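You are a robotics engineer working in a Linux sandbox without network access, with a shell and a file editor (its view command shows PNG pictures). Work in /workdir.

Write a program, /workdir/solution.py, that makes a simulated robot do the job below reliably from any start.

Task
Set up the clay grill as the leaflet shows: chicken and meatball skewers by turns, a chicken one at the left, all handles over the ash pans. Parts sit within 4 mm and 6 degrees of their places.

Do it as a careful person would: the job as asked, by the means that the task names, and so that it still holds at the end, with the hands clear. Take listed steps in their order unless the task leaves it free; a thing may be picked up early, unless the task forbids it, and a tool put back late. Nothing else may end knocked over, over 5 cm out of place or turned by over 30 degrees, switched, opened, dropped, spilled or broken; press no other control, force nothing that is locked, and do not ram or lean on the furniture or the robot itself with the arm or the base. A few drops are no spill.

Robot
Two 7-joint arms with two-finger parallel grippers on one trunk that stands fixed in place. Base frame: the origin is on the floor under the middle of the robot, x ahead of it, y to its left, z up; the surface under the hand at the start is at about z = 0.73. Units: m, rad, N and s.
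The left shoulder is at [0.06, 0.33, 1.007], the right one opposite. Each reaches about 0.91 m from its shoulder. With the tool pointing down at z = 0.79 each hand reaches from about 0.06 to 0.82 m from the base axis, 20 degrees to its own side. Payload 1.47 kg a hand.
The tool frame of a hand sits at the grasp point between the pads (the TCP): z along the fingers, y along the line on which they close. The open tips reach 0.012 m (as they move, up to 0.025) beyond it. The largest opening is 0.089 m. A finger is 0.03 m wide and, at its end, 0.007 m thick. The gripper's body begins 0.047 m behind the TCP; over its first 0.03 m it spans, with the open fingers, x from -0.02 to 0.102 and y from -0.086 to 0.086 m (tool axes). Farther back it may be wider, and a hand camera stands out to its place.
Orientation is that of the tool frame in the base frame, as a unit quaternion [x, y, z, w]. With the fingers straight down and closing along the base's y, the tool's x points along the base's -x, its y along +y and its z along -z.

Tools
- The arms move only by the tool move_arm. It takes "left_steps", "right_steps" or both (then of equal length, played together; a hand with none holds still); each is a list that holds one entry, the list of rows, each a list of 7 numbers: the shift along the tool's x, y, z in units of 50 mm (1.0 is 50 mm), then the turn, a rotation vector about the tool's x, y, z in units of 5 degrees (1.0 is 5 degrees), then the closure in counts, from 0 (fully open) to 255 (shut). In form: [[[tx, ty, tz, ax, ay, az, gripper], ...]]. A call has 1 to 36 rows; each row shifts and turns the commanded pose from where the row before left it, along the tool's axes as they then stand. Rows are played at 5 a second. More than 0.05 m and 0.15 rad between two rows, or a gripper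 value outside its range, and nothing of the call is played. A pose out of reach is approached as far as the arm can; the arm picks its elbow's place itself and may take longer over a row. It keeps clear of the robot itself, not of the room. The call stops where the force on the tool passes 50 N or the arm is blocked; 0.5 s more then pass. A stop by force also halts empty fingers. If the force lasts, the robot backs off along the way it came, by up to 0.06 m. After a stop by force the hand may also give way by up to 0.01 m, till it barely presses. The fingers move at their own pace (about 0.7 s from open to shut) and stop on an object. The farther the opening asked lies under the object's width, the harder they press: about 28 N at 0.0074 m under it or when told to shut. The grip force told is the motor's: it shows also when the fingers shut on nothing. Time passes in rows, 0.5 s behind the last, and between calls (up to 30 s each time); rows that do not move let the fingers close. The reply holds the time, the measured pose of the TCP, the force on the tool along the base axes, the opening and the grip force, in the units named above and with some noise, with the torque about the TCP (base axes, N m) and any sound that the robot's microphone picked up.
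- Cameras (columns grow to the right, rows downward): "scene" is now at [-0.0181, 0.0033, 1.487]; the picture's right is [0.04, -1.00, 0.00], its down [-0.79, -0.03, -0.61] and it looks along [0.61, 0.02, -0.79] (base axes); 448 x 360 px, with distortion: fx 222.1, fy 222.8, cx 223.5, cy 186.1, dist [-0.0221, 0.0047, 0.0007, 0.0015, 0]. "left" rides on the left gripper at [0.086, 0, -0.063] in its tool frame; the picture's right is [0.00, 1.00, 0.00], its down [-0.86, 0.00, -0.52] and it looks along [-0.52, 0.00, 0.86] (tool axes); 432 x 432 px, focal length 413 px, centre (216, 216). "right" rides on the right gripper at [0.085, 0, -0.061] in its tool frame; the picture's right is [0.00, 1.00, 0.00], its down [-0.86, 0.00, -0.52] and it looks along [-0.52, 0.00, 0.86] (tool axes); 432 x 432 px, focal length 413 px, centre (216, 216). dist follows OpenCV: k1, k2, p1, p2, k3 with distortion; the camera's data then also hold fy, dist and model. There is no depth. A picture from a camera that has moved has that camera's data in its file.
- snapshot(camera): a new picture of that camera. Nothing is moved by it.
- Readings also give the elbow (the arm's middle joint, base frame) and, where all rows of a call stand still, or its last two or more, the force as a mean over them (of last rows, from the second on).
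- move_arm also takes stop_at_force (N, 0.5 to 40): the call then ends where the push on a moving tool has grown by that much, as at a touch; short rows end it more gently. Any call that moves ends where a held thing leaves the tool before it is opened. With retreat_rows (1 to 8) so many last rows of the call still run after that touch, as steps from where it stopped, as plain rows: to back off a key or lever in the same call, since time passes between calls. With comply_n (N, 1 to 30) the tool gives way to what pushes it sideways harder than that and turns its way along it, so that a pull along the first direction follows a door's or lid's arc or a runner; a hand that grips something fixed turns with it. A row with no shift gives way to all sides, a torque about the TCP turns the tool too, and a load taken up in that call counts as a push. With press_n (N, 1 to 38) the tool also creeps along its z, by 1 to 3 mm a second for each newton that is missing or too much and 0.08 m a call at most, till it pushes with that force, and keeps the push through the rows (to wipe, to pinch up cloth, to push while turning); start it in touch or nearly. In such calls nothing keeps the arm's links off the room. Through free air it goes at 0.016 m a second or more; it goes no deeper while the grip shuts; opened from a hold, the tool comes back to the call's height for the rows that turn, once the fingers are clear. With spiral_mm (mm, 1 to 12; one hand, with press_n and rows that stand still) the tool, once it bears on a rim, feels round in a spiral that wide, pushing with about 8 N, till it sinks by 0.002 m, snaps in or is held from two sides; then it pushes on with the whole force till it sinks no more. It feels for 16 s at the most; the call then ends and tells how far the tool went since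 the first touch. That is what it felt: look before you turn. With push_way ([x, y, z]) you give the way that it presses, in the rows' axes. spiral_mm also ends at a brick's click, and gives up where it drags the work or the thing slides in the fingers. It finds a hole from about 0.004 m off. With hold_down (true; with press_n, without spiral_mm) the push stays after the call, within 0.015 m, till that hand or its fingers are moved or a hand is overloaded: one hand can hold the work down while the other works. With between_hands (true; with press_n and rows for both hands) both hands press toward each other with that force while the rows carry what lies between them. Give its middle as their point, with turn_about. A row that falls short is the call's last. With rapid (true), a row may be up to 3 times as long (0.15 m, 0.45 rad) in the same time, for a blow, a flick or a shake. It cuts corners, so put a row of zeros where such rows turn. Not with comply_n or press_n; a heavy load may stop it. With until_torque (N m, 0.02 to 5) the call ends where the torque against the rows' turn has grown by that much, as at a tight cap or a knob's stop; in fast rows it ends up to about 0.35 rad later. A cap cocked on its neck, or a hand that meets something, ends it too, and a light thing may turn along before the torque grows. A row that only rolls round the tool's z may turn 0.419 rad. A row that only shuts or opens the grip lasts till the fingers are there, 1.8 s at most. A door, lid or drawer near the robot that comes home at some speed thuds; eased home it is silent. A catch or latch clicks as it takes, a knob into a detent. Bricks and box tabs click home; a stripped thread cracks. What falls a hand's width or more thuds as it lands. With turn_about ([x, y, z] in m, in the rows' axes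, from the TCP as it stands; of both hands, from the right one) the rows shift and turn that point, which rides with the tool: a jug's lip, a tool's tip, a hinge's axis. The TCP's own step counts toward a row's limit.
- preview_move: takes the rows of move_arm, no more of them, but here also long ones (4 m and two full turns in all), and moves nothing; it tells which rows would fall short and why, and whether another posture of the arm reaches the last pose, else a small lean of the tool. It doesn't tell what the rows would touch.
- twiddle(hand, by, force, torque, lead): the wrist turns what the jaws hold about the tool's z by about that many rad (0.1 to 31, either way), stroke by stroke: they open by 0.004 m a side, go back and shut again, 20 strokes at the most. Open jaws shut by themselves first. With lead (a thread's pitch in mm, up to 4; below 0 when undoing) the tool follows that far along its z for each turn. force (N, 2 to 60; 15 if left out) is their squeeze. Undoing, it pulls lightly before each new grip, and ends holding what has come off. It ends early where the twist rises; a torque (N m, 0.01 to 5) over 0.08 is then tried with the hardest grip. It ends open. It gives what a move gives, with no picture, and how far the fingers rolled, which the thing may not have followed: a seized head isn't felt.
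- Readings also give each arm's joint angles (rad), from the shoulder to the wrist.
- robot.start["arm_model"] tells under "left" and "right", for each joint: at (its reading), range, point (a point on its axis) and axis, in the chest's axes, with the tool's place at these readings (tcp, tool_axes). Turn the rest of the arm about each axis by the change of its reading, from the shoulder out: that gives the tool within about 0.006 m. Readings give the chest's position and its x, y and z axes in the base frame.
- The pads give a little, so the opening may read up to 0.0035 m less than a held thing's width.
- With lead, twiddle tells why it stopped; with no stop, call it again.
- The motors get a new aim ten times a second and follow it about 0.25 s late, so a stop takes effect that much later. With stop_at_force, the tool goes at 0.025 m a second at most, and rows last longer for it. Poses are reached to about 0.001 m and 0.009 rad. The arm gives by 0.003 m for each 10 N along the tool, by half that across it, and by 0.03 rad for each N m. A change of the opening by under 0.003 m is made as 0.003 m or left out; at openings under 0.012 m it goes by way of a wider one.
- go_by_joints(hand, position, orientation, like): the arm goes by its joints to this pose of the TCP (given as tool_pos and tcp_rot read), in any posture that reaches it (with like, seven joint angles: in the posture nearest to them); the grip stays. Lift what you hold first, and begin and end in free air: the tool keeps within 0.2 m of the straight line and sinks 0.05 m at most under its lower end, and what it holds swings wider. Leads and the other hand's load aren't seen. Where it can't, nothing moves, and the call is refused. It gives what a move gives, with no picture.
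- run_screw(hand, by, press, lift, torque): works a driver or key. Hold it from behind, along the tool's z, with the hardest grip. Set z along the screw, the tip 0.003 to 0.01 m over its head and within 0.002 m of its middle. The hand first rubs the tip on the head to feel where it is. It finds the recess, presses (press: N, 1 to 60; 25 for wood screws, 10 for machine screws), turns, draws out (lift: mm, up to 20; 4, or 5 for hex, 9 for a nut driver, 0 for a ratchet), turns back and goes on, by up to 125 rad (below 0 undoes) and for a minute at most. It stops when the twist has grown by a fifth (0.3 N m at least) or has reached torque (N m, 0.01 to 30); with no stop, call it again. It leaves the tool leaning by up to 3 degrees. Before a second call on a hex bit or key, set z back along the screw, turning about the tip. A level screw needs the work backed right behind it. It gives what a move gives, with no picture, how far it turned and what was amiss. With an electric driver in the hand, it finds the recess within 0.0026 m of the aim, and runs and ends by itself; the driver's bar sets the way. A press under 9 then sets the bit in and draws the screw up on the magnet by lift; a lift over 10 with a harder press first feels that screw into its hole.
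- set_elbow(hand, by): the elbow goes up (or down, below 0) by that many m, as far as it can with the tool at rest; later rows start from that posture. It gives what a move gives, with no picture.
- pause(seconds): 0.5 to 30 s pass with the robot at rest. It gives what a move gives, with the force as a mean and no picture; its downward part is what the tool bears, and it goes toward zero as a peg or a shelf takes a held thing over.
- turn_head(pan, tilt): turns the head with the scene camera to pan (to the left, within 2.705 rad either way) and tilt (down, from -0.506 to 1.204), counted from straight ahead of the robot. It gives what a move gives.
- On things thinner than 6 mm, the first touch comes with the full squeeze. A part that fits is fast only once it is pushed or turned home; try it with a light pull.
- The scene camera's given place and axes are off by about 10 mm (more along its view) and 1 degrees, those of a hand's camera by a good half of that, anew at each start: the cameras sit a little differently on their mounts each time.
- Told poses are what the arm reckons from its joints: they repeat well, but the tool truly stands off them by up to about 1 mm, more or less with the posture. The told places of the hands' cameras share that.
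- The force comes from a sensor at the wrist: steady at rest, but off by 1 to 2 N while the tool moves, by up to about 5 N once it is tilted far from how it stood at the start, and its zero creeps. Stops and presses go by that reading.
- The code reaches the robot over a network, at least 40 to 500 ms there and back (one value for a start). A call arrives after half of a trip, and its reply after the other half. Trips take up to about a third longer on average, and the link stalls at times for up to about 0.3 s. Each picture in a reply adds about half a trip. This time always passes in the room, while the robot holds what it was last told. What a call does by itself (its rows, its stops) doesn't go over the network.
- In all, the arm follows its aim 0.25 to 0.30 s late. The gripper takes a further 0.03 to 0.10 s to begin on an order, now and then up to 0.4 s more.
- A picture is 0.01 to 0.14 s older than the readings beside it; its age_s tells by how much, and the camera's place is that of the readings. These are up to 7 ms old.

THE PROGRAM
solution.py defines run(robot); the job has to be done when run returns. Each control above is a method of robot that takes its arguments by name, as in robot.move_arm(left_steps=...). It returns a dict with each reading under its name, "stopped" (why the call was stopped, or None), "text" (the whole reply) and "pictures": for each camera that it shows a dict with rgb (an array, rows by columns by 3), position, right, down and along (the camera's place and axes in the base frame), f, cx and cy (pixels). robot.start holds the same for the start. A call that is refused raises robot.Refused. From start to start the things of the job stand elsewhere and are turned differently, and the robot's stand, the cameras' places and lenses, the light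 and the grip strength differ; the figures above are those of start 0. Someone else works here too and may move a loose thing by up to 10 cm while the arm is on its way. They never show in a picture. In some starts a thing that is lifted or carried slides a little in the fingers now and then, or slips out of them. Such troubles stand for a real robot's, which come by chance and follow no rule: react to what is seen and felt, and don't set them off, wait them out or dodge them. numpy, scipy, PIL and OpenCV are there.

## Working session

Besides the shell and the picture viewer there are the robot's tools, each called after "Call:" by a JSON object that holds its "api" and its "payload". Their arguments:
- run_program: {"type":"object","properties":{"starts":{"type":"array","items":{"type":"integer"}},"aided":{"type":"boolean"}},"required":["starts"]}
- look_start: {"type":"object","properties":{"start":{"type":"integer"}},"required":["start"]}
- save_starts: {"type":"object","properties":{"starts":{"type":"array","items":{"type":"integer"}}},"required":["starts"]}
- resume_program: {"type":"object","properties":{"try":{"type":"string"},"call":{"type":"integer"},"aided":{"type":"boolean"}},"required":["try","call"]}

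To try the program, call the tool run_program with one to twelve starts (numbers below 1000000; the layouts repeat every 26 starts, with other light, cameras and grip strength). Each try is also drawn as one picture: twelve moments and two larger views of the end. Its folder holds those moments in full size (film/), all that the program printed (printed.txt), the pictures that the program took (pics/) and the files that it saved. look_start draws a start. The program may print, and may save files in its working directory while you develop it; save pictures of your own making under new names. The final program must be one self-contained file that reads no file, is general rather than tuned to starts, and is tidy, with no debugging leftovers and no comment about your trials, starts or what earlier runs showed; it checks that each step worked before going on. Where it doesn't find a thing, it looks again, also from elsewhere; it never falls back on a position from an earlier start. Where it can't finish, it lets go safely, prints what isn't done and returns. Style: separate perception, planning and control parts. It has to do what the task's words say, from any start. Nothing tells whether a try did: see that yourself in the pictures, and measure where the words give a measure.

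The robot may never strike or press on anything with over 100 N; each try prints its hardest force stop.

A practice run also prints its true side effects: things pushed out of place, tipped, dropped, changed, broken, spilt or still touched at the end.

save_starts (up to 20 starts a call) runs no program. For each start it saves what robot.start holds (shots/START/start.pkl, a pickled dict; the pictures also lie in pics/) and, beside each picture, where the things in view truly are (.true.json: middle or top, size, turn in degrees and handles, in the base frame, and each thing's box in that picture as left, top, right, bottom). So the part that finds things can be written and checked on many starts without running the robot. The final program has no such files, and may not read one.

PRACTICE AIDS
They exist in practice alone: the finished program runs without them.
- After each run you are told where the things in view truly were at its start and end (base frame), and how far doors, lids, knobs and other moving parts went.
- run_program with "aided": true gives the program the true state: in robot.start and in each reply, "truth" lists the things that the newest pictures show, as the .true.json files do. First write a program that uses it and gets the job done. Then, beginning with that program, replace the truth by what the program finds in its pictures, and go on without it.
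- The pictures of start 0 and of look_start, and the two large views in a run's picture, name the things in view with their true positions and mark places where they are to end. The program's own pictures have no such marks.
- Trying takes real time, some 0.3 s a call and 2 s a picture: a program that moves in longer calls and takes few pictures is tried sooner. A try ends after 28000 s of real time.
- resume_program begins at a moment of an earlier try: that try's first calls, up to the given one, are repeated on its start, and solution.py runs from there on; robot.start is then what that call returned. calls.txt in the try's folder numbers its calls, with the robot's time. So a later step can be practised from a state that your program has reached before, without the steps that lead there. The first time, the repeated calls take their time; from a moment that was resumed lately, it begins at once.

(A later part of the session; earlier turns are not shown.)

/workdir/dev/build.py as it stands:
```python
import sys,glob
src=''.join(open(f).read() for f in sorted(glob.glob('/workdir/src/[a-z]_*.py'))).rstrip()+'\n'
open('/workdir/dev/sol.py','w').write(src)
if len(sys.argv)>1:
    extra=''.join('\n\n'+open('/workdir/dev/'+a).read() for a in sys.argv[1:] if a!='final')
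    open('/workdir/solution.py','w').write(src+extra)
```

```bash
cd /workdir; cat src/e_control.py src/f_scout.py
```

```text
# ------------------------------------------------------------------------------------------------
# Control
# ------------------------------------------------------------------------------------------------

ROWS_PER_CALL = 36
DRAG_FORCE = 10.0
REST_JOINTS = [0.2, -0.4, -0.4, 2.2, -0.15, 1.3, -0.25]
ROLL_LIMITS = [2.5, 2.6, 1.6, 2.4]
FREE_AIR_Z = 950.0


class Trouble(Exception):
    """A step went wrong and can be tried anew."""


class GiveUp(Exception):
    """The job cannot be finished."""


def eased(length):
    """Shares of a way that is so many full rows long, starting and ending gently."""
    count = int(np.ceil(length)) + 2
    speed = np.minimum(np.minimum(np.arange(count), np.arange(count)[::-1]) + 0.5, 2)
    return np.cumsum(speed) / speed.sum()


class Arm:
    """One arm with its hand and camera. aim is the commanded pose, pose the measured one."""

    def __init__(self, robot, side, things):
        self.robot, self.side = robot, side
        self.sign = 1 if side == "left" else -1
        start = robot.start
        self._read(start)
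        self.aim, self.asked = self.pose, self.opening
        self.camera = Camera(start["pictures"][side], self.pose)
        shoulder = np.array(start["arm_model"][side]["point"][0]) @ start["chest axes"] + start["chest position"]
        self.planner = Planner(shoulder * 1000, things)
        self.rest = shift(380, self.sign * 420, 1040) @ POINT_DOWN
        self.load = self.load_pose = self.load_width = None

    def _read(self, reply):
        self.pose = shift(*np.array(reply[f"{self.side}_tool_pos"]) * 1000)
        self.pose[:3, :3] = Rotation.from_quat(reply[f"{self.side}_tcp_rot"]).as_matrix()
        self.opening = reply[f"{self.side}_gripper_width"] * 1000
        self.force = np.array(reply[f"{self.side}_ft_force"])
        self.joints = np.array(reply[f"{self.side}_joint angles"])

    @property
    def cramped(self):
        """Whether the wrist is bent backward or a rolling joint has drifted toward its end."""
        return self.joints[5] < 0 or (np.abs(self.joints[::2]) > ROLL_LIMITS).any()

    def play(self, poses, **options):
        """Moves through the poses, one a row; returns why the arm stopped early, or None."""
        closure = float(np.clip(255 * (1 - self.asked / FULL_OPENING), 0, 255))
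        for first in range(0, len(poses), ROWS_PER_CALL):
            rows = []
            for pose in poses[first:first + ROWS_PER_CALL]:
                rows.append([*map(float, step_of(inv(self.aim) @ pose) / [50, 50, 50, 5, 5, 5]), closure])
                self.aim = pose
            reply = self.robot.move_arm(**{f"{self.side}_steps": [rows]}, **options)
            self._read(reply)
            lag = step_of(inv(self.aim) @ self.pose)
            fell_short = norm(lag[:3]) > 15 or norm(lag[3:]) > 7
            if reply["stopped"] or fell_short:
                self.aim = self.pose
            if self.load and self.opening < self.load_width - 7:
                self.load.pose, self.load = self.pose @ self.load_pose, None
                raise Trouble("it slipped out of the fingers")
            if reply["stopped"]:
                return reply["stopped"]
            if fell_short:
                raise Trouble("the arm cannot follow its way")
        return None

    def glide(self, corners, pace=1.0):
        """Moves through free air, straight from corner to corner."""
        calls, last = [[]], self.aim
        for corner in corners:
            length = way_length(last, corner, 42 * pace, 6.5 * pace)
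            if length > 0.002:
                poses = self.planner.line(last, corner, eased(length)) if length > 0.35 else [corner]
                if calls[-1] and len(calls[-1]) + len(poses) > ROWS_PER_CALL:
                    calls.append([])
                calls[-1] += poses
                last = corner
        for poses in calls:
            stop = self.play(poses)
            if stop:
                raise Trouble(f"the arm was stopped: {stop}")
        self.aim = between(self.aim, self.pose, 0.6)

    def travel(self, goal):
        opening = self.load_width if self.load else max(self.opening, self.asked)
        self.glide(self.planner.route(self.aim, goal, opening, self.load, self.load_pose), 0.8 if self.load else 1.0)

    def feel(self, corners, force):
        """Moves slowly from corner to corner, the last stretch most gently; true if it met that force.

        No row is shorter than 2.4 mm: the arm leaves out steps of less than a millimetre a tick.
        """
        poses, last = [], self.aim
        for corner in corners:
            if corner is corners[-1]:
                count = max(1, int(way_length(last, corner, 2.4, 1.0)))
            else:
                count = int(np.ceil(way_length(last, corner, 5.0, 2.5)))
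            poses += [between(last, corner, (i + 1) / count) for i in range(count)]
            last = corner
        return self.play(poses, stop_at_force=force) is not None

    def drag(self, way):
        """Presses the fingertips down on what they touch and draws it along by that shift."""
        count = int(norm(way) / 5) + 1
        poses = [shift(*way * share) @ self.aim for share in np.linspace(0, 1, count + 1)]
        self.play(poses[:1] * 2 + poses, press_n=DRAG_FORCE, push_way=(-UP @ self.aim[:3, :3]).tolist())
        self.aim = self.pose

    def grip(self, opening):
        self.asked = opening
        self.play([self.aim])

    def open_fully(self):
        """Rises until there is room for the open hand; the fingers open with the next move."""
        if self.asked < FULL_OPENING:
            above = [self.planner.in_reach(shift(z=height) @ self.aim, 0.3) for height in range(0, 175, 25)]
            self.glide([next((tool for tool in above if self.planner.room(tool, FULL_OPENING, 3) >= 3), above[-1])])
            self.asked = FULL_OPENING

    def release(self, way_out):
        """Lets go of the load where it is and draws back by that shift."""
        self.load.pose, self.load = self.pose @ self.load_pose, None
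        self.grip(max(self.load_width, self.opening) + RELEASE_PLAY + 1)
        self.glide([shift(*way_out) @ self.aim], 0.4)

    def look(self):
        self._read(self.robot.pause(seconds=0.5))
        picture = self.robot.snapshot(camera=self.side)["pictures"][self.side]
        view = View(picture, self.camera, self.pose[:3, 3], self.opening)
        self.pose = view.tool
        self.aim = between(self.aim, self.pose, 0.8)
        return view

    def take_rest_posture(self):
        """Turns the wrist so that the camera is on the far side, where the joints have most room."""
        for _ in range(2):
            try:
                self._read(self.robot.go_by_joints(hand=self.side, position=(self.rest[:3, 3] / 1000).tolist(),
                                                   orientation=[1, 0, 0, 0], like=REST_JOINTS))
                self.aim = self.pose
                return
            except self.robot.Refused:
                self.glide([shift(*(self.rest - self.aim)[:3, 3]) @ self.aim])

    def park(self):
        if way_length(self.aim, self.rest, 10, 3) > 1:
            self.open_fully()
            try:
                self.travel(self.rest)
            except Trouble:
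                if self.pose[2, 3] < FREE_AIR_Z:
                    raise
            if np.abs(self.joints - REST_JOINTS).max() > 0.5:
                self.take_rest_posture()


# ------------------------------------------------------------------------------------------------
# Looking round
# ------------------------------------------------------------------------------------------------

FIXTURES = ((LEAFLET, 1), (BOARD, 2), (CARTON, 1))
PARTS = ((PAN, 2), (GRATE, 2), (COAL, 6), (RAIL, 2), (CHICKEN, 3), (MEATBALLS, 3))
FIRST_SPOTS = ((500, 420), (800, 420), (790, 130), (500, 130))
MORE_SPOTS = ((420, 540), (660, 560), (850, 520), (840, 280), (650, 280), (640, 20), (420, 20), (420, 280))
SURVEY_HEIGHT = 420.0
CAMERA_PLUMB = 31.0
FLAT_PLAY = (3, 3, 0, 0, 0, 2)
SEAT_PLAY = {PAN: (4, 0.7, 0, 0, 0, 0.3), RAIL: (1, 1.5, 3, 1.2, 0, 0.3)}


class Scout:
    """Looks with the hand cameras and keeps the list of things up to date.

    arm is the working arm. lost holds, for each shape, the last thing that was gone from its place.
    """

    def __init__(self, robot):
        self.things, self.lost = [], {}
        self.arms = [Arm(robot, side, self.things) for side in ("left", "right")]
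        self.arm = None
        self.grill = None

    def call(self, arm):
        """Makes that arm the working one; the other goes out of the way. A cramped posture is set right."""
        if self.arm and (arm is not self.arm or self.arm.cramped):
            self.arm.park()
        self.arm = arm

    def look_at(self, point, distances, stances):
        arm = self.arm
        tool = arm.planner.viewpoint(arm.camera, np.array(point), distances, stances)
        if tool is None:
            return None
        try:
            arm.open_fully()
            arm.travel(tool)
        except Trouble as trouble:
            print(f"One view is left out: {trouble}")
            return None
        return arm.look()

    def sweep(self, arm, spots):
        """Views of these spots of the table from above."""
        self.call(arm)
        heights, stances = (SURVEY_HEIGHT, SURVEY_HEIGHT + 50), [(0, -CAMERA_PLUMB, 0), (0, -45, 0)]
        return [view for view in (self.look_at([x, y, TABLE_Z], heights, stances) for x, y in spots) if view]

    def arms_in_turn(self):
        return sorted(self.arms, key=lambda arm: arm is not self.arm)

    def halves(self, spots):
        """For each arm, the spots on its side of the table."""
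        return [(arm, [(x, arm.sign * y) for x, y in spots]) for arm in self.arms_in_turn()]

    def take_stock(self):
        for arm in self.arms:
            arm.take_rest_posture()
        for spots in (FIRST_SPOTS, MORE_SPOTS, FIRST_SPOTS):
            views = [view for half in self.halves(spots) for view in self.sweep(*half)]
            if self.set_up_cameras(views):
                self.find_things(views)
                self.search(self.halves(MORE_SPOTS) + self.halves(FIRST_SPOTS), self.missing, views)
                return
        raise GiveUp("the cameras do not make out the grill")

    def set_up_cameras(self, views):
        """Finds the grill, and learns from it where the cameras truly sit; true if that worked."""
        self.things[:] = find(GRILL, views, 1, [])
        if not self.things:
            return False
        self.grill = self.things[0]
        self.things += find(LEAFLET, views, 1, self.things)
        if not all(self.set_up_camera(arm) for arm in self.arms_in_turn()):
            return False
        del self.things[1:]
        return True

    def set_up_camera(self, arm):
        self.call(arm)
        point = carry(self.grill.pose, UP * 100)
        views = []
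        for distance in (240, 280):
            views.append(self.look_at(point, (distance + 60, distance + 90), [(0, -40, 0)]))
            for lean, yaw in ((15, 80), (12, 0), (15, -80)):
                views.append(self.look_at(point, (distance, distance + 30), [arm.planner.leaning(point, lean, yaw)]))
            fit = calibrate(arm.camera, [view for view in views if view], self.grill.pose)
            if fit and fit.fair:
                self.grill.pose = fit.pose
                return True
        return False

    def count(self, shape):
        return sum(thing.shape is shape for thing in self.things)

    def missing(self):
        return [shape for shape, count in PARTS if self.count(shape) < count]

    def loose(self, shape):
        return [thing for thing in self.things if thing.shape is shape and not thing.seat]

    def around(self, thing):
        return [other for other in self.things if other is not thing and norm(other.middle - thing.middle) < 350]

    def on_grill(self, thing):
        x, y, z = carry(inv(self.grill.pose), thing.middle)
        return z > 30 and abs(x) < 90 and abs(y) < 160

    def lies_right(self, thing):
        """Whether the thing is at the height of what is under it, as far as that is known."""
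        boards = [board for board in self.things if board.shape is BOARD]
        if thing.shape is BOARD or len(boards) < 2:
            return True
        inside = min(BOARD.solid.distance(carry(inv(b.pose), thing.middle[None]) * [1, 1, 0] + UP)[0] for b in boards)
        return (inside < 0) == (thing.pose[2, 3] > TABLE_Z + 1)

    def find_things(self, views):
        for shape, count in FIXTURES + PARTS:
            for level in (BOARD_Z, TABLE_Z) if shape in SKEWERS else (TABLE_Z, BOARD_Z):
                if self.count(shape) < count:
                    found = find(shape, views, count - self.count(shape), self.things, level)
                    self.things += filter(self.lies_right, found)

    def check(self, thing, views):
        return locate(thing.shape, thing.pose, views, (1, 1, 0, 0, 0, 0.5), self.around(thing))

    def forget(self, thing):
        if thing in self.things:
            self.things.remove(thing)
            self.lost[thing.shape] = thing

    def forget_moved(self, views, least_match=0.3):
        """Drops the loose things that the views do not show in their places."""
        for thing in [thing for thing in self.things if thing.top < TABLE_Z + 40]:
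            fit = self.check(thing, views)
            in_view = fit.points > 0.3 * len(thing.shape.points)
            if in_view and fit.match < (0.3 if thing.shape is BOARD else least_match):
                self.forget(thing)

    def search(self, sweeps, wanted, views=(), at_least=0):
        """Takes one sweep after the other, that many at least, as long as wanted() names a shape."""
        for done, sweep in enumerate(sweeps):
            if done >= at_least and not wanted():
                return
            views = [*views, *self.sweep(*sweep)]
            self.forget_moved(views)
            self.find_things(views)
        if wanted():
            raise GiveUp(f"one {wanted()[0].name} is not to be found")

    def look_round(self, shape, place, thorough):
        """Looks for a lost thing near that place, however it may lie."""
        x, y = min(place[0], 820), place[1]
        self.call(min(self.arms, key=lambda arm: norm(arm.planner.shoulder - place) - 150 * (arm is self.arm)))
        views = self.sweep(self.arm, [(x, y)])
        levels = () if thorough else (TABLE_Z, BOARD_Z)
        flat = (thing for level in levels for thing in find(shape, views, 1, self.things, level))
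        found = next((thing for thing in flat if self.lies_right(thing) and self.check(thing, views).firm), None)
        if not found:
            for lean in (18, -18):
                stances = [(lean, -50, 0), (lean, -25, 0), (lean, -60, 0)]
                views += filter(None, [self.look_at([x, y, TABLE_Z + 50], (370, 420), stances)])
            self.forget_moved(views, 0.55)
            found = hunt(shape, views, self.things)
        if found:
            self.things.append(found)
            self.forget_moved(views)
        self.find_things(views)

    def seek(self, part, thorough):
        """Finds a part anew, looking first where it was and then at the grill; returns it as it now lies."""
        self.forget(part)
        known = self.loose(part.shape)

        def wanted():
            fresh = [thing for thing in self.loose(part.shape) if thing not in known]
            return [] if fresh else [shape for shape in self.missing() if shape is part.shape]

        for place in (part.middle, self.grill.middle):
            if wanted():
                self.look_round(part.shape, place, thorough)
        self.search(self.halves(FIRST_SPOTS) + self.halves(MORE_SPOTS), wanted, at_least=2 if thorough else 0)
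        return min(self.loose(part.shape), key=lambda thing: (thing in known, norm(thing.middle - part.middle)))

    def move_grill(self, pose):
        change = pose @ inv(self.grill.pose)
        for thing in [thing for thing in self.things if self.on_grill(thing)]:
            thing.pose = change @ thing.pose

    def inspect(self, swing=0):
        """Looks at the whole grill and takes its place anew, as this arm reckons it; returns the view."""
        for found_anew in (False, True):
            stances = [stance_of(self.grill.pose @ turn(z=swing) @ turn(y=-tilt) @ POINT_DOWN)[3:] for tilt in (48, 40)]
            view = self.look_at(carry(self.grill.pose, np.array([-22, 0, 100])), (330, 370), stances)
            if view:
                seated = [thing for thing in self.things if thing.seat]
                fit = locate(GRILL, self.grill.pose, [view], (2, 2, 0, 0, 0, 0.4), seated)
                if fit.firm or (fit.fair and found_anew):
                    self.move_grill(fit.pose)
                    return view
            x, y, _ = self.grill.middle
            for grill in find(GRILL, self.sweep(self.arm, [(x - 60, y), (x + 60, y)]), 1, []):
                self.move_grill(grill.pose)
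        raise GiveUp("the grill is not to be found")

    def sight(self, part, seat, views):
        """Takes the part's pose from the views, if they show it in or near that seat."""
        seat = seat.moved(self.grill.pose)
        place, others = seat.nearest(part.pose), self.around(part)
        guesses = ((place, SEAT_PLAY.get(part.shape, FLAT_PLAY)), (place, (5, 5, 5, 6, 6, 6)),
                   (part.pose, (5, 5, 5, 6, 6, 6)), (place, (14, 14, 10, 12, 12, 15)))
        for guess, spread in guesses:
            fit = locate(part.shape, guess, views, spread, others)
            seen = Thing(part.shape, fit.pose)
            rivals = [other for other in others if other.shape is part.shape] if seat.holds(seen) else others
            clash = any(overlap(seen, other) for other in rivals)
            if fit.firm and not clash and opaque(part.shape, fit, views, others):
                part.pose = fit.pose
                return True
        return False
```

```bash
cd /workdir; cp -r src tmp/src_022; cd dev; python3 build.py && python3 build.py trace.py && wc -l ../solution.py
```

```text
1857 ../solution.py
```

Call:
{"api": "run_program", "payload": {"starts": [140,166,139,130]}}

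```text
start 140: the program ran to its end; ended at 1127 s after 569 calls; force stops 0; side effects: none; picture: runs/022_start140/film.png
truly, at the start (base frame, m): clay grill middle [0.63, 0.051, 0.787], turned -90.0 degrees; ash pan middle [0.656, 0.523, 0.742], turned -84.0 degrees; fire grate middle [0.826, 0.466, 0.74], turned -83.0 degrees; charcoal stick middle [0.756, 0.307, 0.744], turned -98.0 degrees; charcoal stick middle [0.769, 0.362, 0.744], turned -98.0 degrees; skewer rail middle [0.402, 0.168, 0.741], turned -78.0 degrees; ash pan middle [0.539, -0.413, 0.742], turned -116.0 degrees; fire grate middle [0.81, -0.408, 0.74], turned -68.0 degrees; charcoal stick middle [0.798, -0.14, 0.744], turned -60.0 degrees; charcoal stick middle [0.896, -0.122, 0.744], turned -92.0 degrees; charcoal stick middle [0.77, -0.265, 0.744], turned -104.0 degrees; skewer rail middle [0.523, -0.095, 0.741], turned -91.0 degrees; chicken skewer middle [0.61, 0.384, 0.748], turned -86.0 degrees; meatball skewer middle [0.632, -0.177, 0.748], turned -91.0 degrees; chicken skewer middle [0.614, 0.33, 0.748], turned -86.0 degrees; meatball skewer middle [0.632, -0.231, 0.748], turned -91.0 degrees
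truly, at the end (base frame, m): clay grill middle [0.63, 0.051, 0.787], turned -90.0 degrees; ash pan middle [0.604, 0.117, 0.777], turned -90.0 degrees; fire grate middle [0.63, 0.119, 0.8], turned -90.0 degrees; charcoal stick middle [0.63, 0.078, 0.811], turned -90.0 degrees; charcoal stick middle [0.63, 0.157, 0.811], turned 90.0 degrees; charcoal stick middle [0.631, 0.118, 0.811], turned 90.0 degrees; skewer rail middle [0.584, 0.052, 0.846], turned -90.0 degrees; ash pan middle [0.604, -0.015, 0.777], turned -90.0 degrees; fire grate middle [0.629, -0.015, 0.8], turned -90.0 degrees; charcoal stick middle [0.63, -0.055, 0.811], turned -90.0 degrees; charcoal stick middle [0.63, 0.023, 0.811], turned 90.0 degrees; charcoal stick middle [0.63, -0.015, 0.811], turned -90.0 degrees; skewer rail middle [0.676, 0.051, 0.846], turned -90.0 degrees; chicken skewer middle [0.614, 0.161, 0.85], turned -90.0 degrees; meatball skewer middle [0.614, -0.059, 0.85], turned -90.0 degrees; chicken skewer middle [0.614, 0.073, 0.85], turned -90.0 degrees
right ash pan: it slipped out of the fingers
charcoal stick 3: it is not where it was
charcoal stick 3: it slipped out of the fingers
charcoal stick 5: it slipped out of the fingers
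charcoal stick 6: it slipped out of the fingers
charcoal stick 6: it slipped out of the fingers
The grill is set up.
sim 1127s calls 569 views 114 wall 1381s

start 166: the program ran to its end; ended at 803 s after 434 calls; force stops 0; side effects: none; picture: runs/022_start166/film.png
truly, at the start (base frame, m): clay grill middle [0.63, 0.051, 0.787], turned -90.0 degrees; ash pan middle [0.656, 0.523, 0.742], turned -84.0 degrees; fire grate middle [0.826, 0.466, 0.74], turned -83.0 degrees; charcoal stick middle [0.756, 0.307, 0.744], turned -98.0 degrees; charcoal stick middle [0.769, 0.362, 0.744], turned -98.0 degrees; skewer rail middle [0.402, 0.168, 0.741], turned -78.0 degrees; ash pan middle [0.539, -0.413, 0.742], turned -116.0 degrees; fire grate middle [0.81, -0.408, 0.74], turned -68.0 degrees; charcoal stick middle [0.798, -0.14, 0.744], turned -60.0 degrees; charcoal stick middle [0.896, -0.122, 0.744], turned -92.0 degrees; charcoal stick middle [0.77, -0.265, 0.744], turned -104.0 degrees; skewer rail middle [0.523, -0.095, 0.741], turned -91.0 degrees; chicken skewer middle [0.61, 0.384, 0.748], turned -86.0 degrees; meatball skewer middle [0.632, -0.177, 0.748], turned -91.0 degrees; chicken skewer middle [0.614, 0.33, 0.748], turned -86.0 degrees; meatball skewer middle [0.632, -0.231, 0.748], turned -91.0 degrees
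truly, at the end (base frame, m): clay grill middle [0.63, 0.051, 0.787], turned -90.0 degrees; ash pan middle [0.604, 0.117, 0.777], turned -90.0 degrees; fire grate middle [0.63, 0.118, 0.8], turned -90.0 degrees; charcoal stick middle [0.63, 0.078, 0.811], turned 90.0 degrees; charcoal stick middle [0.63, 0.158, 0.811], turned 90.0 degrees; charcoal stick middle [0.63, 0.118, 0.811], turned 90.0 degrees; skewer rail middle [0.584, 0.051, 0.846], turned -90.0 degrees; ash pan middle [0.604, -0.015, 0.777], turned -90.0 degrees; fire grate middle [0.63, -0.015, 0.8], turned -90.0 degrees; charcoal stick middle [0.629, -0.055, 0.811], turned 90.0 degrees; charcoal stick middle [0.63, 0.023, 0.811], turned 90.0 degrees; charcoal stick middle [0.629, -0.016, 0.811], turned -90.0 degrees; skewer rail middle [0.676, 0.051, 0.846], turned -90.0 degrees; chicken skewer middle [0.615, 0.161, 0.85], turned -90.0 degrees; meatball skewer middle [0.614, -0.058, 0.85], turned -90.0 degrees; chicken skewer middle [0.615, 0.073, 0.85], turned -90.0 degrees
The grill is set up.
sim 802s calls 434 views 77 wall 1055s

start 139: the program ran to its end; ended at 721 s after 416 calls; force stops 0; side effects: none; picture: runs/022_start139/film.png
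truly, at the start (base frame, m): clay grill middle [0.612, 0.045, 0.787], turned -81.0 degrees; ash pan middle [0.544, 0.514, 0.742], turned -69.0 degrees; fire grate middle [0.779, 0.495, 0.74], turned -119.0 degrees; charcoal stick middle [0.76, 0.225, 0.744], turned -84.0 degrees; charcoal stick middle [0.752, 0.294, 0.744], turned -89.0 degrees; charcoal stick middle [0.762, 0.357, 0.744], turned -95.0 degrees; skewer rail middle [0.416, 0.165, 0.741], turned -100.0 degrees; ash pan middle [0.576, -0.417, 0.742], turned -91.0 degrees; fire grate middle [0.811, -0.386, 0.74], turned -97.0 degrees; charcoal stick middle [0.794, -0.103, 0.744], turned -87.0 degrees; charcoal stick middle [0.824, -0.2, 0.744], turned -122.0 degrees; charcoal stick middle [0.744, -0.235, 0.744], turned -75.0 degrees; skewer rail middle [0.464, -0.137, 0.741], turned -95.0 degrees; chicken skewer middle [0.612, 0.365, 0.748], turned -92.0 degrees; meatball skewer middle [0.6, -0.173, 0.748], turned -85.0 degrees; chicken skewer middle [0.611, 0.311, 0.748], turned -92.0 degrees
truly, at the end (base frame, m): clay grill middle [0.612, 0.045, 0.787], turned -81.0 degrees; ash pan middle [0.577, 0.107, 0.777], turned -81.0 degrees; fire grate middle [0.602, 0.11, 0.8], turned -81.0 degrees; charcoal stick middle [0.608, 0.072, 0.811], turned -81.0 degrees; charcoal stick middle [0.596, 0.15, 0.811], turned -81.0 degrees; charcoal stick middle [0.603, 0.11, 0.811], turned -82.0 degrees; skewer rail middle [0.567, 0.037, 0.846], turned -81.0 degrees; ash pan middle [0.597, -0.026, 0.777], turned -81.0 degrees; fire grate middle [0.624, -0.022, 0.8], turned -82.0 degrees; charcoal stick middle [0.617, 0.018, 0.811], turned 99.0 degrees; charcoal stick middle [0.629, -0.061, 0.811], turned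 98.0 degrees; charcoal stick middle [0.623, -0.022, 0.811], turned 98.0 degrees; skewer rail middle [0.658, 0.052, 0.846], turned -81.0 degrees; chicken skewer middle [0.58, 0.151, 0.85], turned -82.0 degrees; meatball skewer middle [0.614, -0.067, 0.85], turned -81.0 degrees; chicken skewer middle [0.593, 0.063, 0.85], turned -81.0 degrees
The grill is set up.
sim 721s calls 416 views 76 wall 979s

start 130: the program ran to its end; ended at 918 s after 458 calls; force stops 0; side effects: none; picture: runs/022_start130/film.png
truly, at the start (base frame, m): clay grill middle [0.624, 0.066, 0.787], turned -92.0 degrees; ash pan middle [0.572, 0.506, 0.742], turned -111.0 degrees; fire grate middle [0.763, 0.502, 0.74], turned -96.0 degrees; charcoal stick middle [0.754, 0.285, 0.744], turned -94.0 degrees; charcoal stick middle [0.782, 0.4, 0.744], turned -93.0 degrees; skewer rail middle [0.419, 0.172, 0.741], turned -107.0 degrees; ash pan middle [0.568, -0.422, 0.742], turned -95.0 degrees; fire grate middle [0.786, -0.372, 0.74], turned -77.0 degrees; charcoal stick middle [0.757, -0.062, 0.744], turned -54.0 degrees; charcoal stick middle [0.754, -0.199, 0.744], turned -63.0 degrees; charcoal stick middle [0.888, -0.212, 0.744], turned -105.0 degrees; skewer rail middle [0.478, -0.121, 0.741], turned -91.0 degrees; chicken skewer middle [0.614, 0.376, 0.748], turned -90.0 degrees; meatball skewer middle [0.605, -0.152, 0.748], turned -85.0 degrees; chicken skewer middle [0.614, 0.322, 0.748], turned -90.0 degrees; meatball skewer middle [0.61, -0.205, 0.748], turned -85.0 degrees
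truly, at the end (base frame, m): clay grill middle [0.624, 0.066, 0.787], turned -92.0 degrees; ash pan middle [0.601, 0.135, 0.777], turned -92.0 degrees; fire grate middle [0.628, 0.132, 0.8], turned -92.0 degrees; charcoal stick middle [0.625, 0.092, 0.811], turned 87.0 degrees; charcoal stick middle [0.629, 0.173, 0.811], turned 88.0 degrees; charcoal stick middle [0.627, 0.133, 0.811], turned 87.0 degrees; skewer rail middle [0.578, 0.069, 0.846], turned -93.0 degrees; ash pan middle [0.596, 0.0, 0.777], turned -92.0 degrees; fire grate middle [0.622, -0.001, 0.8], turned -92.0 degrees; charcoal stick middle [0.624, 0.039, 0.811], turned -92.0 degrees; charcoal stick middle [0.62, -0.041, 0.811], turned 88.0 degrees; charcoal stick middle [0.622, 0.0, 0.811], turned 87.0 degrees; skewer rail middle [0.671, 0.065, 0.846], turned -92.0 degrees; chicken skewer middle [0.613, 0.176, 0.85], turned -92.0 degrees; meatball skewer middle [0.606, -0.044, 0.85], turned -92.0 degrees; chicken skewer middle [0.611, 0.089, 0.85], turned -92.0 degrees
charcoal stick 3: it is not where it was
charcoal stick 6: it is not where it was
The grill is set up.
sim 918s calls 458 views 83 wall 1175s
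```

```bash
cd /workdir; python3 dev/ls.py 022_start140 | grep -n '==\|!!' | head -50; cat dev/ls.py | head -40
```

```text
1:== 022_start140
4:#70 right ash pan | r d c0.9 w16 v20:90 STOP in row 6 (right  held thing left t !!it slipped out of the fingers G:87(-1.8 0.8 0 0 0 0.1) FOUND [ash pan, [488.4, -386.5, 730, 0, 0, -26.4]] dropped [ash pan] | r d c1.3 w16 v23:93 v24:89 G:0w0 f[-2.3 0.3 -0.3] G:87 v25:81
9:#176 coal 3 | l s c5.8 w33 v38:77 T[0.4 0.1 5.7] | l d c2.9 w51.5 v39:39w.35(0.8 8.2 0 0 0 0.3) !!it is not where it was G:87 FOUND [charcoal stick, [719.9, 484.6, 730, 0, 0, 0]] dropped [charcoal stick] | l d c3.0 w51.5 v42:100 STOP in row 5 (left  held thing left th !!it slipped out of the fingers G:85 HUNT charcoal stick [44, 45, 46] 3s [711.5, 462.5, 743.9], yaw 9 up, [0.2, 0, 10], bottom 729.1 FOUND [charcoal stick, [711.7, 462.6, 729.6, 0.1, -1.0, 9.0]] dropped [charcoal stick] | l d c3.1 w51.5 v55:89 v56:94(0.2 0 3.5 0.1 2.2 -0.1) G:98 f[0.4 0.1 1.4] G:86 v57:97
11:#288 coal 5 | r s c1.0 w33 v61:95 STOP in row 7 (right  held thing left t !!it slipped out of the fingers G:87 FOUND [charcoal stick, [784.3, -227.9, 730, 0, 0, 25.5]] dropped [charcoal stick] | r d c5.7 w51.5 v64:99 v65:100 G:66 G:88 v66:82
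12:#319 coal 6 | r s c4.0 w33 v67:93 STOP in row 7 (right  held thing left t !!it slipped out of the fingers G:87 FOUND [charcoal stick, [827.4, -207.8, 730, 0, 0, 53.4]] dropped [charcoal stick] | r s c1.6 w33 v70:95 T[-0.1 0 0.8] | r d c3.2 w51.5 v71:99 STOP in row 4 (right  held thing left t !!it slipped out of the fingers G:87 HUNT charcoal stick [73, 74, 75] 3s [719.7, -390.5, 743.1], yaw -0 up, [0.1, -0.1, 10], bottom 728.5 FOUND [charcoal stick, [719.8, -390.6, 728.8, -0.3, -0.6, -0.4]] dropped [charcoal stick] | r d c3.2 w51.5 v84:97 v85:75(2.4 0 1.5 -0.1 4.1 0.1) G:93 f[0.2 0.4 3.0] G:89 v86:94
20:#550 meatball 6 | r d c1.1 w10 v112:98 v113:87 G:96 G:82 v114:73 !!The grill is set up.
import sys,re
# compact per-part summary of a traced run
for run in sys.argv[1:]:
    print('==',run); line=''
    for l in open(f'/workdir/runs/{run}/log.txt'):
        n=l[1:4].strip(); t=l.split(']',1)[-1].strip().replace('-0.0','0').replace('0.0','0')
        if t.startswith('INSTALL'): print(line); line=f'#{n} '+re.sub(r' wall.*','',t[8:]).replace('charcoal stick','coal').replace(' skewer in notch','')
        elif not line: continue
        elif t.startswith('plan'): m=re.search(r"'(\w)\w+', '(\w+)', 'cost (\S+) w (\S+)",t); line+=f' | {m[1]} {m[2][0]} c{m[3]} w{m[4]}' if m else ' | noplan'
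        elif t.startswith('fit'):
            m=re.search(r'fit (\S+).* v(\d+) match=(\S+) step=\[(.*?)\]',t); s=[float(x) for x in m[4].split()]
            line+=f' {"G" if m[1]=="grill" else "v"+m[2]}:{int(float(m[3].split("/")[0])*100)}'+('' if float(m[3].split('/')[1])>0.5 else 'w'+m[3].split('/')[1][1:])+''+(f'({m[4]})' if max(map(abs,s))>1.5 else '')
        elif t.startswith('felt'):
            m=re.search(r'felt (\w*) \[(.*?)\]',t)
            if m[1] or max(abs(float(x)) for x in m[2].split())>1.3: line+=f' {"T" if m[1] else "f"}[{m[2]}]'
        elif t.startswith('FOUND'): line+=' '+re.sub(r"array|[()']",'',t)[:100]
        elif t.startswith('HUNT'): line+=' '+re.sub(r"array|[()']",'',t)[:130]
        elif t.startswith('PRINT'): line+=' !!'+t[6:].split(': ')[-1][:60]
        elif t.startswith('CHECK'):
            o=[float(x) for x in t.split('[')[1].strip(']').split()]
            if 'UNSEEN' in t or max(map(abs,o))>2: line+=' '+t
        elif 'STOP' in t and 'touch' not in t: line+=' STOP'+t.split('STOP')[1][:45].replace('hand): the','')
        elif t.startswith('Traceback'): line+=' TRACEBACK'
    print(line)
```

View /workdir/runs/022_start140/film.png

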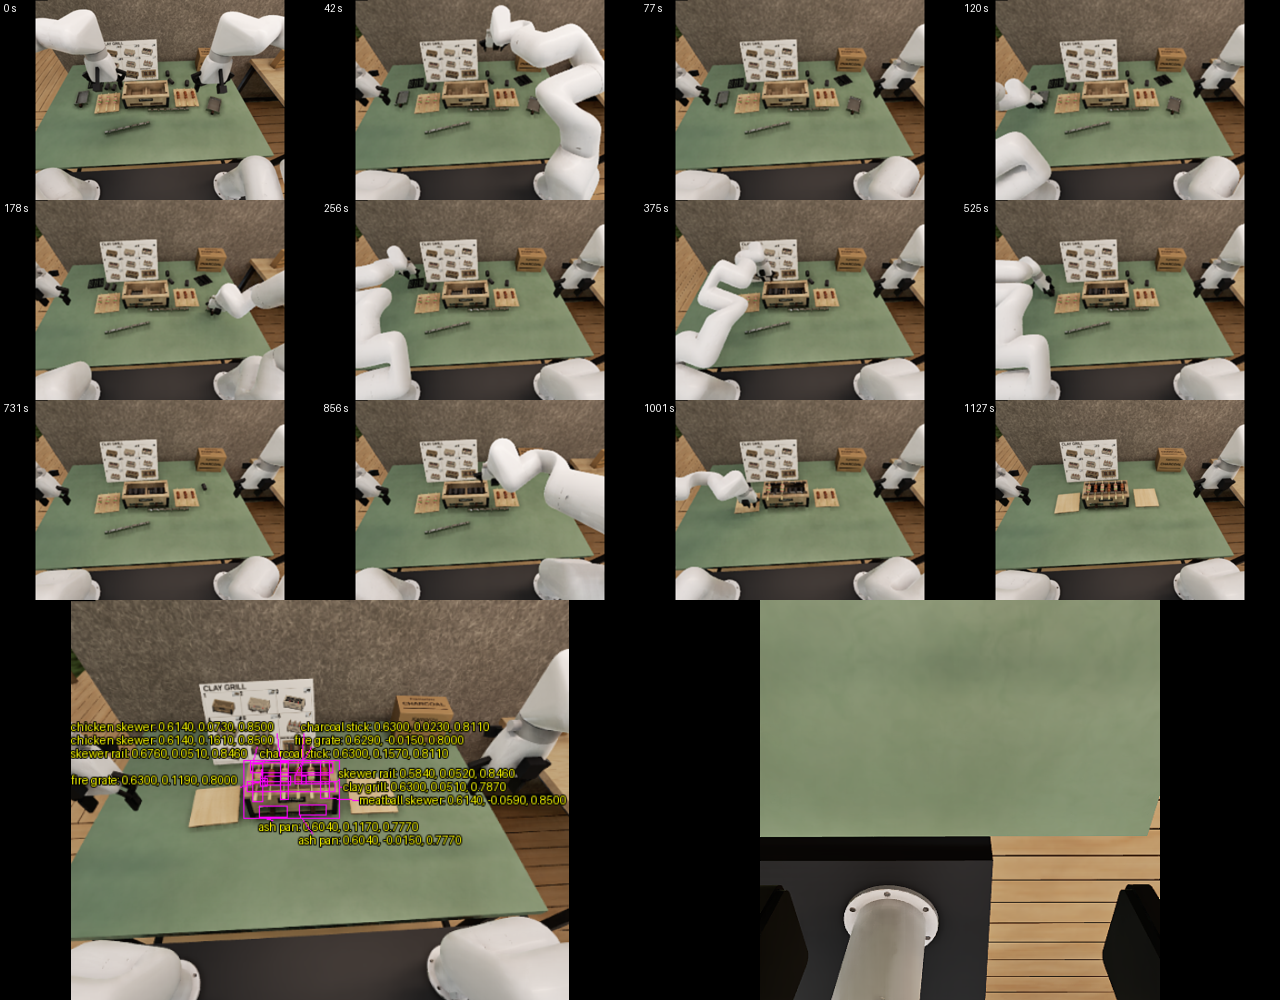

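```bash
cd /workdir; cat src/a_geometry.py src/b_shapes.py
```

```text
"""Sets up a clay grill with two arms, in the order of its leaflet.

Parts of this file: geometry, shapes, perception, planning, control, looking round and the job.
Lengths are in mm, angles in degrees and poses are 4 x 4 matrices; only the class Arm and the
class Camera deal with the robot's own units.
"""
from dataclasses import dataclass, replace
from functools import cached_property, lru_cache
from itertools import chain, combinations, islice, product

import cv2
import numpy as np
from scipy.optimize import least_squares
from scipy.spatial import ConvexHull
from scipy.spatial.transform import Rotation

# ------------------------------------------------------------------------------------------------
# Geometry
# ------------------------------------------------------------------------------------------------

inv = np.linalg.inv
norm = np.linalg.norm
UP = np.array([0.0, 0.0, 1.0])


def pose_of(step):
    """The pose (or poses) that a shift and a rotation vector, six numbers in all, lead to."""
    step = np.asarray(step, float)
    pose = np.tile(np.eye(4), step.shape[:-1] + (1, 1))
    pose[..., :3, :3] = Rotation.from_rotvec(step[..., 3:], degrees=True).as_matrix()
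    pose[..., :3, 3] = step[..., :3]
    return pose


def step_of(pose):
    """The reverse of pose_of."""
    return np.r_[pose[:3, 3], Rotation.from_matrix(pose[:3, :3]).as_rotvec(degrees=True)]


def shift(x=0.0, y=0.0, z=0.0):
    return pose_of([x, y, z, 0, 0, 0])


def turn(x=0.0, y=0.0, z=0.0):
    return pose_of([0, 0, 0, x, y, z])


def carry(pose, points):
    return points @ pose[:3, :3].T + pose[:3, 3]


def yaw_of(pose):
    return np.degrees(np.arctan2(pose[1, 0], pose[0, 0]))


def upright(pose):
    return pose[2, 2] > 0.7


def between(start, end, share):
    """The pose at that share of the straight way from start to end."""
    return start @ pose_of(step_of(inv(start) @ end) * share)


def box(xs, ys, zs):
    """The corners of a box; a single number stands for the range from minus to plus that."""
    spans = [(-span, span) if np.isscalar(span) else span for span in (xs, ys, zs)]
    return np.array(list(product(*spans)), float)


def mirrored(*bodies):
    """The bodies and their mirror images across the plane y = 0."""
    return [body * [1, side, 1] for body in bodies for side in (1, -1)]


def hull_planes(corners):
    planes = ConvexHull(corners).equations
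    return planes[np.unique(planes.round(4) + 0.0, axis=0, return_index=True)[1]]


def hull_edges(corners, spacing):
    """Points along the edges of a convex body, and the edges' directions there."""
    planes = hull_planes(corners)
    on_plane = np.abs(corners @ planes[:, :3].T + planes[:, 3]) < 1e-3
    points, directions = [], []
    for i, j in combinations(range(len(corners)), 2):
        if (on_plane[i] & on_plane[j]).sum() >= 2:
            edge = corners[j] - corners[i]
            count = int(np.ceil(norm(edge) / spacing))
            points += [corners[i] + edge * (k + 0.5) / count for k in range(count)]
            directions += [edge / norm(edge)] * count
    return np.array(points), np.array(directions)


class Solid:
    """A union of convex bodies, each given by its corners."""

    def __init__(self, bodies, spacing=4.0):
        self.bodies, self.spacing = bodies, spacing
        planes = [hull_planes(body) for body in bodies]
        most = max(map(len, planes))
        self.planes = np.array([np.resize(p, (most, 4)) for p in planes])
        self.corners = np.vstack(bodies)
        self.low, self.high = self.corners.min(0), self.corners.max(0)

    @cached_property
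    def edges(self):
        return [np.vstack(rows) for rows in zip(*(hull_edges(body, self.spacing) for body in self.bodies))]

    @cached_property
    def frame_points(self):
        return np.vstack([self.corners, self.edges[0]])

    @cached_property
    def inner_points(self):
        return np.vstack([share * body + (1 - share) * body.mean(0) for body in self.bodies for share in (0, 0.4, 0.8)])

    def _heights(self, points):
        return self.planes[..., :3] @ points.T + self.planes[..., 3:]

    def distance(self, points):
        """How far each point is at least from the solid; below zero inside it."""
        return self._heights(points).max(1).min(0)

    def gap_to(self, points, limit):
        """The least distance of the points from the solid, up to that limit."""
        near = ((points > self.low - limit) & (points < self.high + limit)).all(1)
        return min(limit, self.distance(points[near]).min()) if near.any() else limit

    def hides(self, points, eye, swell):
        """Which points the solid, swollen by that much, hides from the eye."""
        start = self._heights(points) - swell
        rate = self._heights(eye[None]) - swell - start
        crossing = -start / np.where(np.abs(rate) < 1e-9, 1e-9, rate)
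        enters = np.where(rate < 0, crossing, 0).max(1).clip(0)
        leaves = np.where(rate >= 0, crossing, 1).min(1).clip(None, 1)
        return (enters < leaves).any(0)

    def creases(self):
        """The edge points and directions that are not buried in the union or flush with it."""
        points, directions = self.edges
        first = np.cross(directions, [0.31, 0.53, 0.79])
        first /= norm(first, axis=1, keepdims=True)
        second = np.cross(directions, first)
        angles = np.linspace(0, 2 * np.pi, 24, endpoint=False)
        filled = np.mean([self.distance(points + 0.2 * (np.cos(a) * first + np.sin(a) * second)) < 0
                          for a in angles], axis=0)
        real = (np.abs(filled - 0.5) > 0.06) & (filled < 0.9)
        return points[real], directions[real]


# ------------------------------------------------------------------------------------------------
# Shapes. Each has its origin on the table as it lies, x away from the robot and z up.
# ------------------------------------------------------------------------------------------------

TABLE_Z, BOARD_Z = 730.0, 738.0
HALF_TURN = (np.eye(4), turn(z=180))


class Shape:
    """What a kind of thing looks like.

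    bodies have sharp edges, lumps have none. marks are (colour, weight, xs, ys): rectangles of
    its top view, at the given height, that do or do not show that colour. alike holds the turns
    that leave it as it was, and rests the poses in which it can lie under the same marks: upright
    or after one of the tumbles. A facing thing has its front toward the robot.
    """

    def __init__(self, name, bodies, marks, height, spacing, lumps=(), alike=HALF_TURN[:1], tumbles=(), facing=False):
        self.name, self.marks, self.height, self.alike = name, marks, height, alike
        self.yaw_span = 120 if facing else 360 / len(alike)
        self.solid = Solid([*bodies, *lumps], spacing)
        self.points, self.directions = Solid(bodies, spacing).creases()
        self.middle = (self.solid.low + self.solid.high) / 2
        self.radius = norm(self.solid.high - self.middle)
        turned = [tumble @ shift(z=-self.middle[2]) for tumble in (np.eye(4), *tumbles)]
        self.rests = [shift(z=-carry(pose, self.solid.corners)[:, 2].min()) @ pose for pose in turned]


def patch(colour, xs, ys, margin=9):
    """Marks for a rectangle of one colour with something else all round it."""
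    (x0, y0, _), (x1, y1, _) = box(xs, ys, 0)[[0, -1]]
    around = [((x0 - margin, x0 - 1), ys), ((x1 + 1, x1 + margin), ys),
              (xs, (y0 - margin, y0 - 1)), (xs, (y1 + 1, y1 + margin))]
    return [(colour, 1, xs, ys)] + [(colour, -0.25, *side) for side in around]


def grill_shape():
    bodies = [box(75, 150, (25, 36)), box((53, 75), 150, (36, 115)), box((-75, -53), 150, (56, 115)),
              box((-75, 53), 26, (36, 56)), box(53, 26, (56, 60)), box(53, 6, (60, 74)),
              box((-75.3, -75), 44.5, (75, 100))]
    bodies += mirrored(box((-75, 53), (108, 150), (36, 56)), box(53, (108, 150), (56, 60)),
                       box(53, (128, 150), (60, 105)), box(39.1, (128, 141), (105, 115)),
                       box(53, (141, 150), (105, 115)), box((-76, -75), (131.4, 151), (0, 102)))
    rim = [((-75, -53), 150), ((53, 75), 150), (53, (-150, -128)), (53, (128, 150))]
    marks = [("wood", 0.25, *side) for side in rim] + [("wood", -0.5, 50, 125)]
    marks += [("wood", -0.25, xs, 150) for xs in ((-90, -78), (78, 90))]
    return Shape("grill", bodies, marks, 115, 5.0, lumps=[box(75, 150, (0, 25))], facing=True)


def pan_shape():
    walls = (3, 18.7)
    nose = np.vstack([box([118.5], 39.7, (0, 18.7)), box([126], 36.7, (2.5, 16))])
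    bodies = [box((0, 118.5), 39.7, (0, 3)), box((0, 3.2), 37, walls), box((115.5, 118.5), 37, walls),
              *mirrored(box((0, 118.5), (37, 39.7), walls)), nose,
              box((-2.5, 0), 45, (0, 24.5)), box((-25, -2.5), 7.8, (4.6, 21.2))]
    marks = patch("steel", (-3, 126), 40) + [("knob", 0.3, (-25, -5), 7), ("knob", -0.3, (128, 148), 7)]
    return Shape("ash pan", bodies, marks, 14, 3.0, tumbles=[shift(123) @ turn(z=180)])


def grate_shape():
    bars = [(11.7, 28.5), (34.7, 45.7), (51.9, 59.5)]
    bodies = [box((-51.5, -40), 59.5, (0, 6)), box((40, 51.5), 59.5, (0, 6)), box(40, 5.5, (0, 6))]
    bodies += mirrored(*(box(40, ys, (0, 6)) for ys in bars), box(45, (17.5, 22.5), (6, 20)))
    return Shape("fire grate", bodies, patch("black", 51.5, 59.5), 6, 3.0, alike=HALF_TURN)


def coal_shape():
    ring = [(16.5 * np.cos(a), 14.3 + 16.5 * np.sin(a)) for a in np.radians(range(0, 360, 60))]
    prism = np.array([(x, y, z) for x in (-25.7, 25.7) for y, z in ring])
    return Shape("charcoal stick", [prism], patch("black", 26, 17), 18, 2.0, alike=HALF_TURN, tumbles=[turn(y=90)])


NOTCHES = (110, 66, 22, -22, -66, -110)


def rail_shape():
    feet = [140, *(y + side * 3.55 for y in NOTCHES for side in (1, -1)), -140]
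    tops = [135.3, *(y + side * 7.85 for y in NOTCHES for side in (1, -1)), -135.3]
    teeth = [np.vstack([box(6, feet[i:i + 2], [14]), box(6, tops[i:i + 2], [22])]) for i in range(0, 14, 2)]
    marks = [("steel", 1, 5, 138)] + [("steel", -0.5, xs, 138) for xs in ((-18, -10), (10, 18))]
    marks += [("steel", -0.15, 6, ys) for ys in ((-155, -143), (143, 155))]
    return Shape("skewer rail", [box(6, 140, (0, 14)), *teeth], marks, 18, 3.0, alike=HALF_TURN,
                 tumbles=[turn(y=90), turn(y=-90)])


SKEWER_AXIS = 8.6


def skewer_shape(name, marks):
    heights = (SKEWER_AXIS - 2, SKEWER_AXIS + 2)
    bodies = [box((-99.6, -70), 4.9, heights), box((-70, 70), 2.05, heights)]
    return Shape(name, bodies, marks, 20, 1.5, lumps=[box(37, 12, (0, 20))], tumbles=[turn(z=180)])


def leaflet_shape():
    wedge = np.array([(x, y, z) for y in (-210, 210) for x, z in ((0, 0), (185, 0), (148, 257))], float)
    marks = [("steel", 1, (2, 30), 205), ("steel", -0.6, (-20, -4), 205)]
    marks += [("steel", -0.2, (2, 30), ys) for ys in ((-240, -220), (220, 240))]
    return Shape("leaflet", [wedge], marks, 10, 6.0, facing=True)


def carton_shape():
    marks = [("tan", 1, (3, 50), (-180, 0)), ("tan", -0.5, (-25, -4), (-180, 0)), ("tan", -0.5, (3, 50), (8, 30))]
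    return Shape("carton", [box((0, 120), (-220, 0), (0, 142))], marks, 0, 6.0, facing=True)


GRILL, PAN, GRATE, COAL, RAIL = grill_shape(), pan_shape(), grate_shape(), coal_shape(), rail_shape()
LEAFLET, CARTON = leaflet_shape(), carton_shape()
BOARD = Shape("board", [box(85, 81.5, (0, 8))], patch("tan", 85, 81), 8, 5.0, alike=HALF_TURN)
MEATBALLS = skewer_shape("meatball skewer", patch("meat", 34, 10))
CHICKEN = skewer_shape("chicken skewer", [("leek", 0.5, (9, 19), 10), ("leek", 0.5, (-19, -9), 10),
                                          ("leek", -0.2, 4, 8), ("leek", -0.2, (25, 35), 8),
                                          ("leek", -0.2, (-35, -25), 8), ("wood", -0.3, 36, 9),
                                          ("leek", -0.3, 30, (15, 24)), ("leek", -0.3, 30, (-24, -15))])
SKEWERS = (CHICKEN, MEATBALLS)

FULL_OPENING = 88.8


def fingertip(opening):
    """How far the fingertips reach beyond the grasp point; the fingers swing on links."""
    return np.sqrt(55 ** 2 - (opening / 2 - 9) ** 2) - 29.9


def finger_bodies(opening):
    half, tip = opening / 2, fingertip(opening)
    pivot = box(14, (half, half + 17), (tip - 52, tip - 42))
    knuckle = box(7, (half + 28, half + 47 + (FULL_OPENING - opening) / 18), (tip - 82, tip - 71))
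    return mirrored(box(15.5, (half, half + 7), (tip - 42, tip)), box(9, (half, half + 14), (tip - 42, tip - 9)),
                    np.vstack([pivot, knuckle]))


@lru_cache(maxsize=None)
def hand_solid(opening):
    """The hand with its camera and flange, in the tool frame and a little larger than it is."""
    def ring(xs, y, z, corner):
        return np.vstack([box(xs, y - corner, [z]), box((xs[0] + corner, xs[1] - corner), y, [z])])

    palm = np.vstack([ring((-22, 31), 46, -45, 6), ring((-25, 33), 55.5, -56, 7), ring((-39, 39), 55, -150, 14)])
    lens = carry(shift(86, 0, -63) @ turn(y=-31), box(16, 16, (-28, 5)))
    stalk = np.vstack([box((80, 100), 6, [-88]), box((30, 44), 6, [-135])])
    flange = np.vstack([ring((-46, 46), 46, z, 22) for z in (-150, -290)])
    return Solid([*finger_bodies(opening), palm, box((-58.5, -30), 22, (-121, -80.5)), lens, stalk, flange])


@dataclass(eq=False)
class Thing:
    """Something on the table; seat is set once a part is in its place."""
    shape: Shape
    pose: np.ndarray
    seat: object = None

    @property
    def middle(self):
        return carry(self.pose, self.shape.middle)

    @property
    def corners(self):
        return carry(self.pose, self.shape.solid.corners)

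    @property
    def top(self):
        return self.corners[:, 2].max()

    @property
    def bottom(self):
        return self.corners[:, 2].min()

    @property
    def yaw(self):
        """Taken from the y axis, which stays level when the thing tumbles."""
        return yaw_of(self.pose @ turn(z=90)) - 90

    @property
    def flat(self):
        """Whether it stands upright on the table or on a board."""
        return self.pose[2, 2] > np.cos(np.radians(4)) and self.pose[2, 3] < BOARD_Z + 4
```

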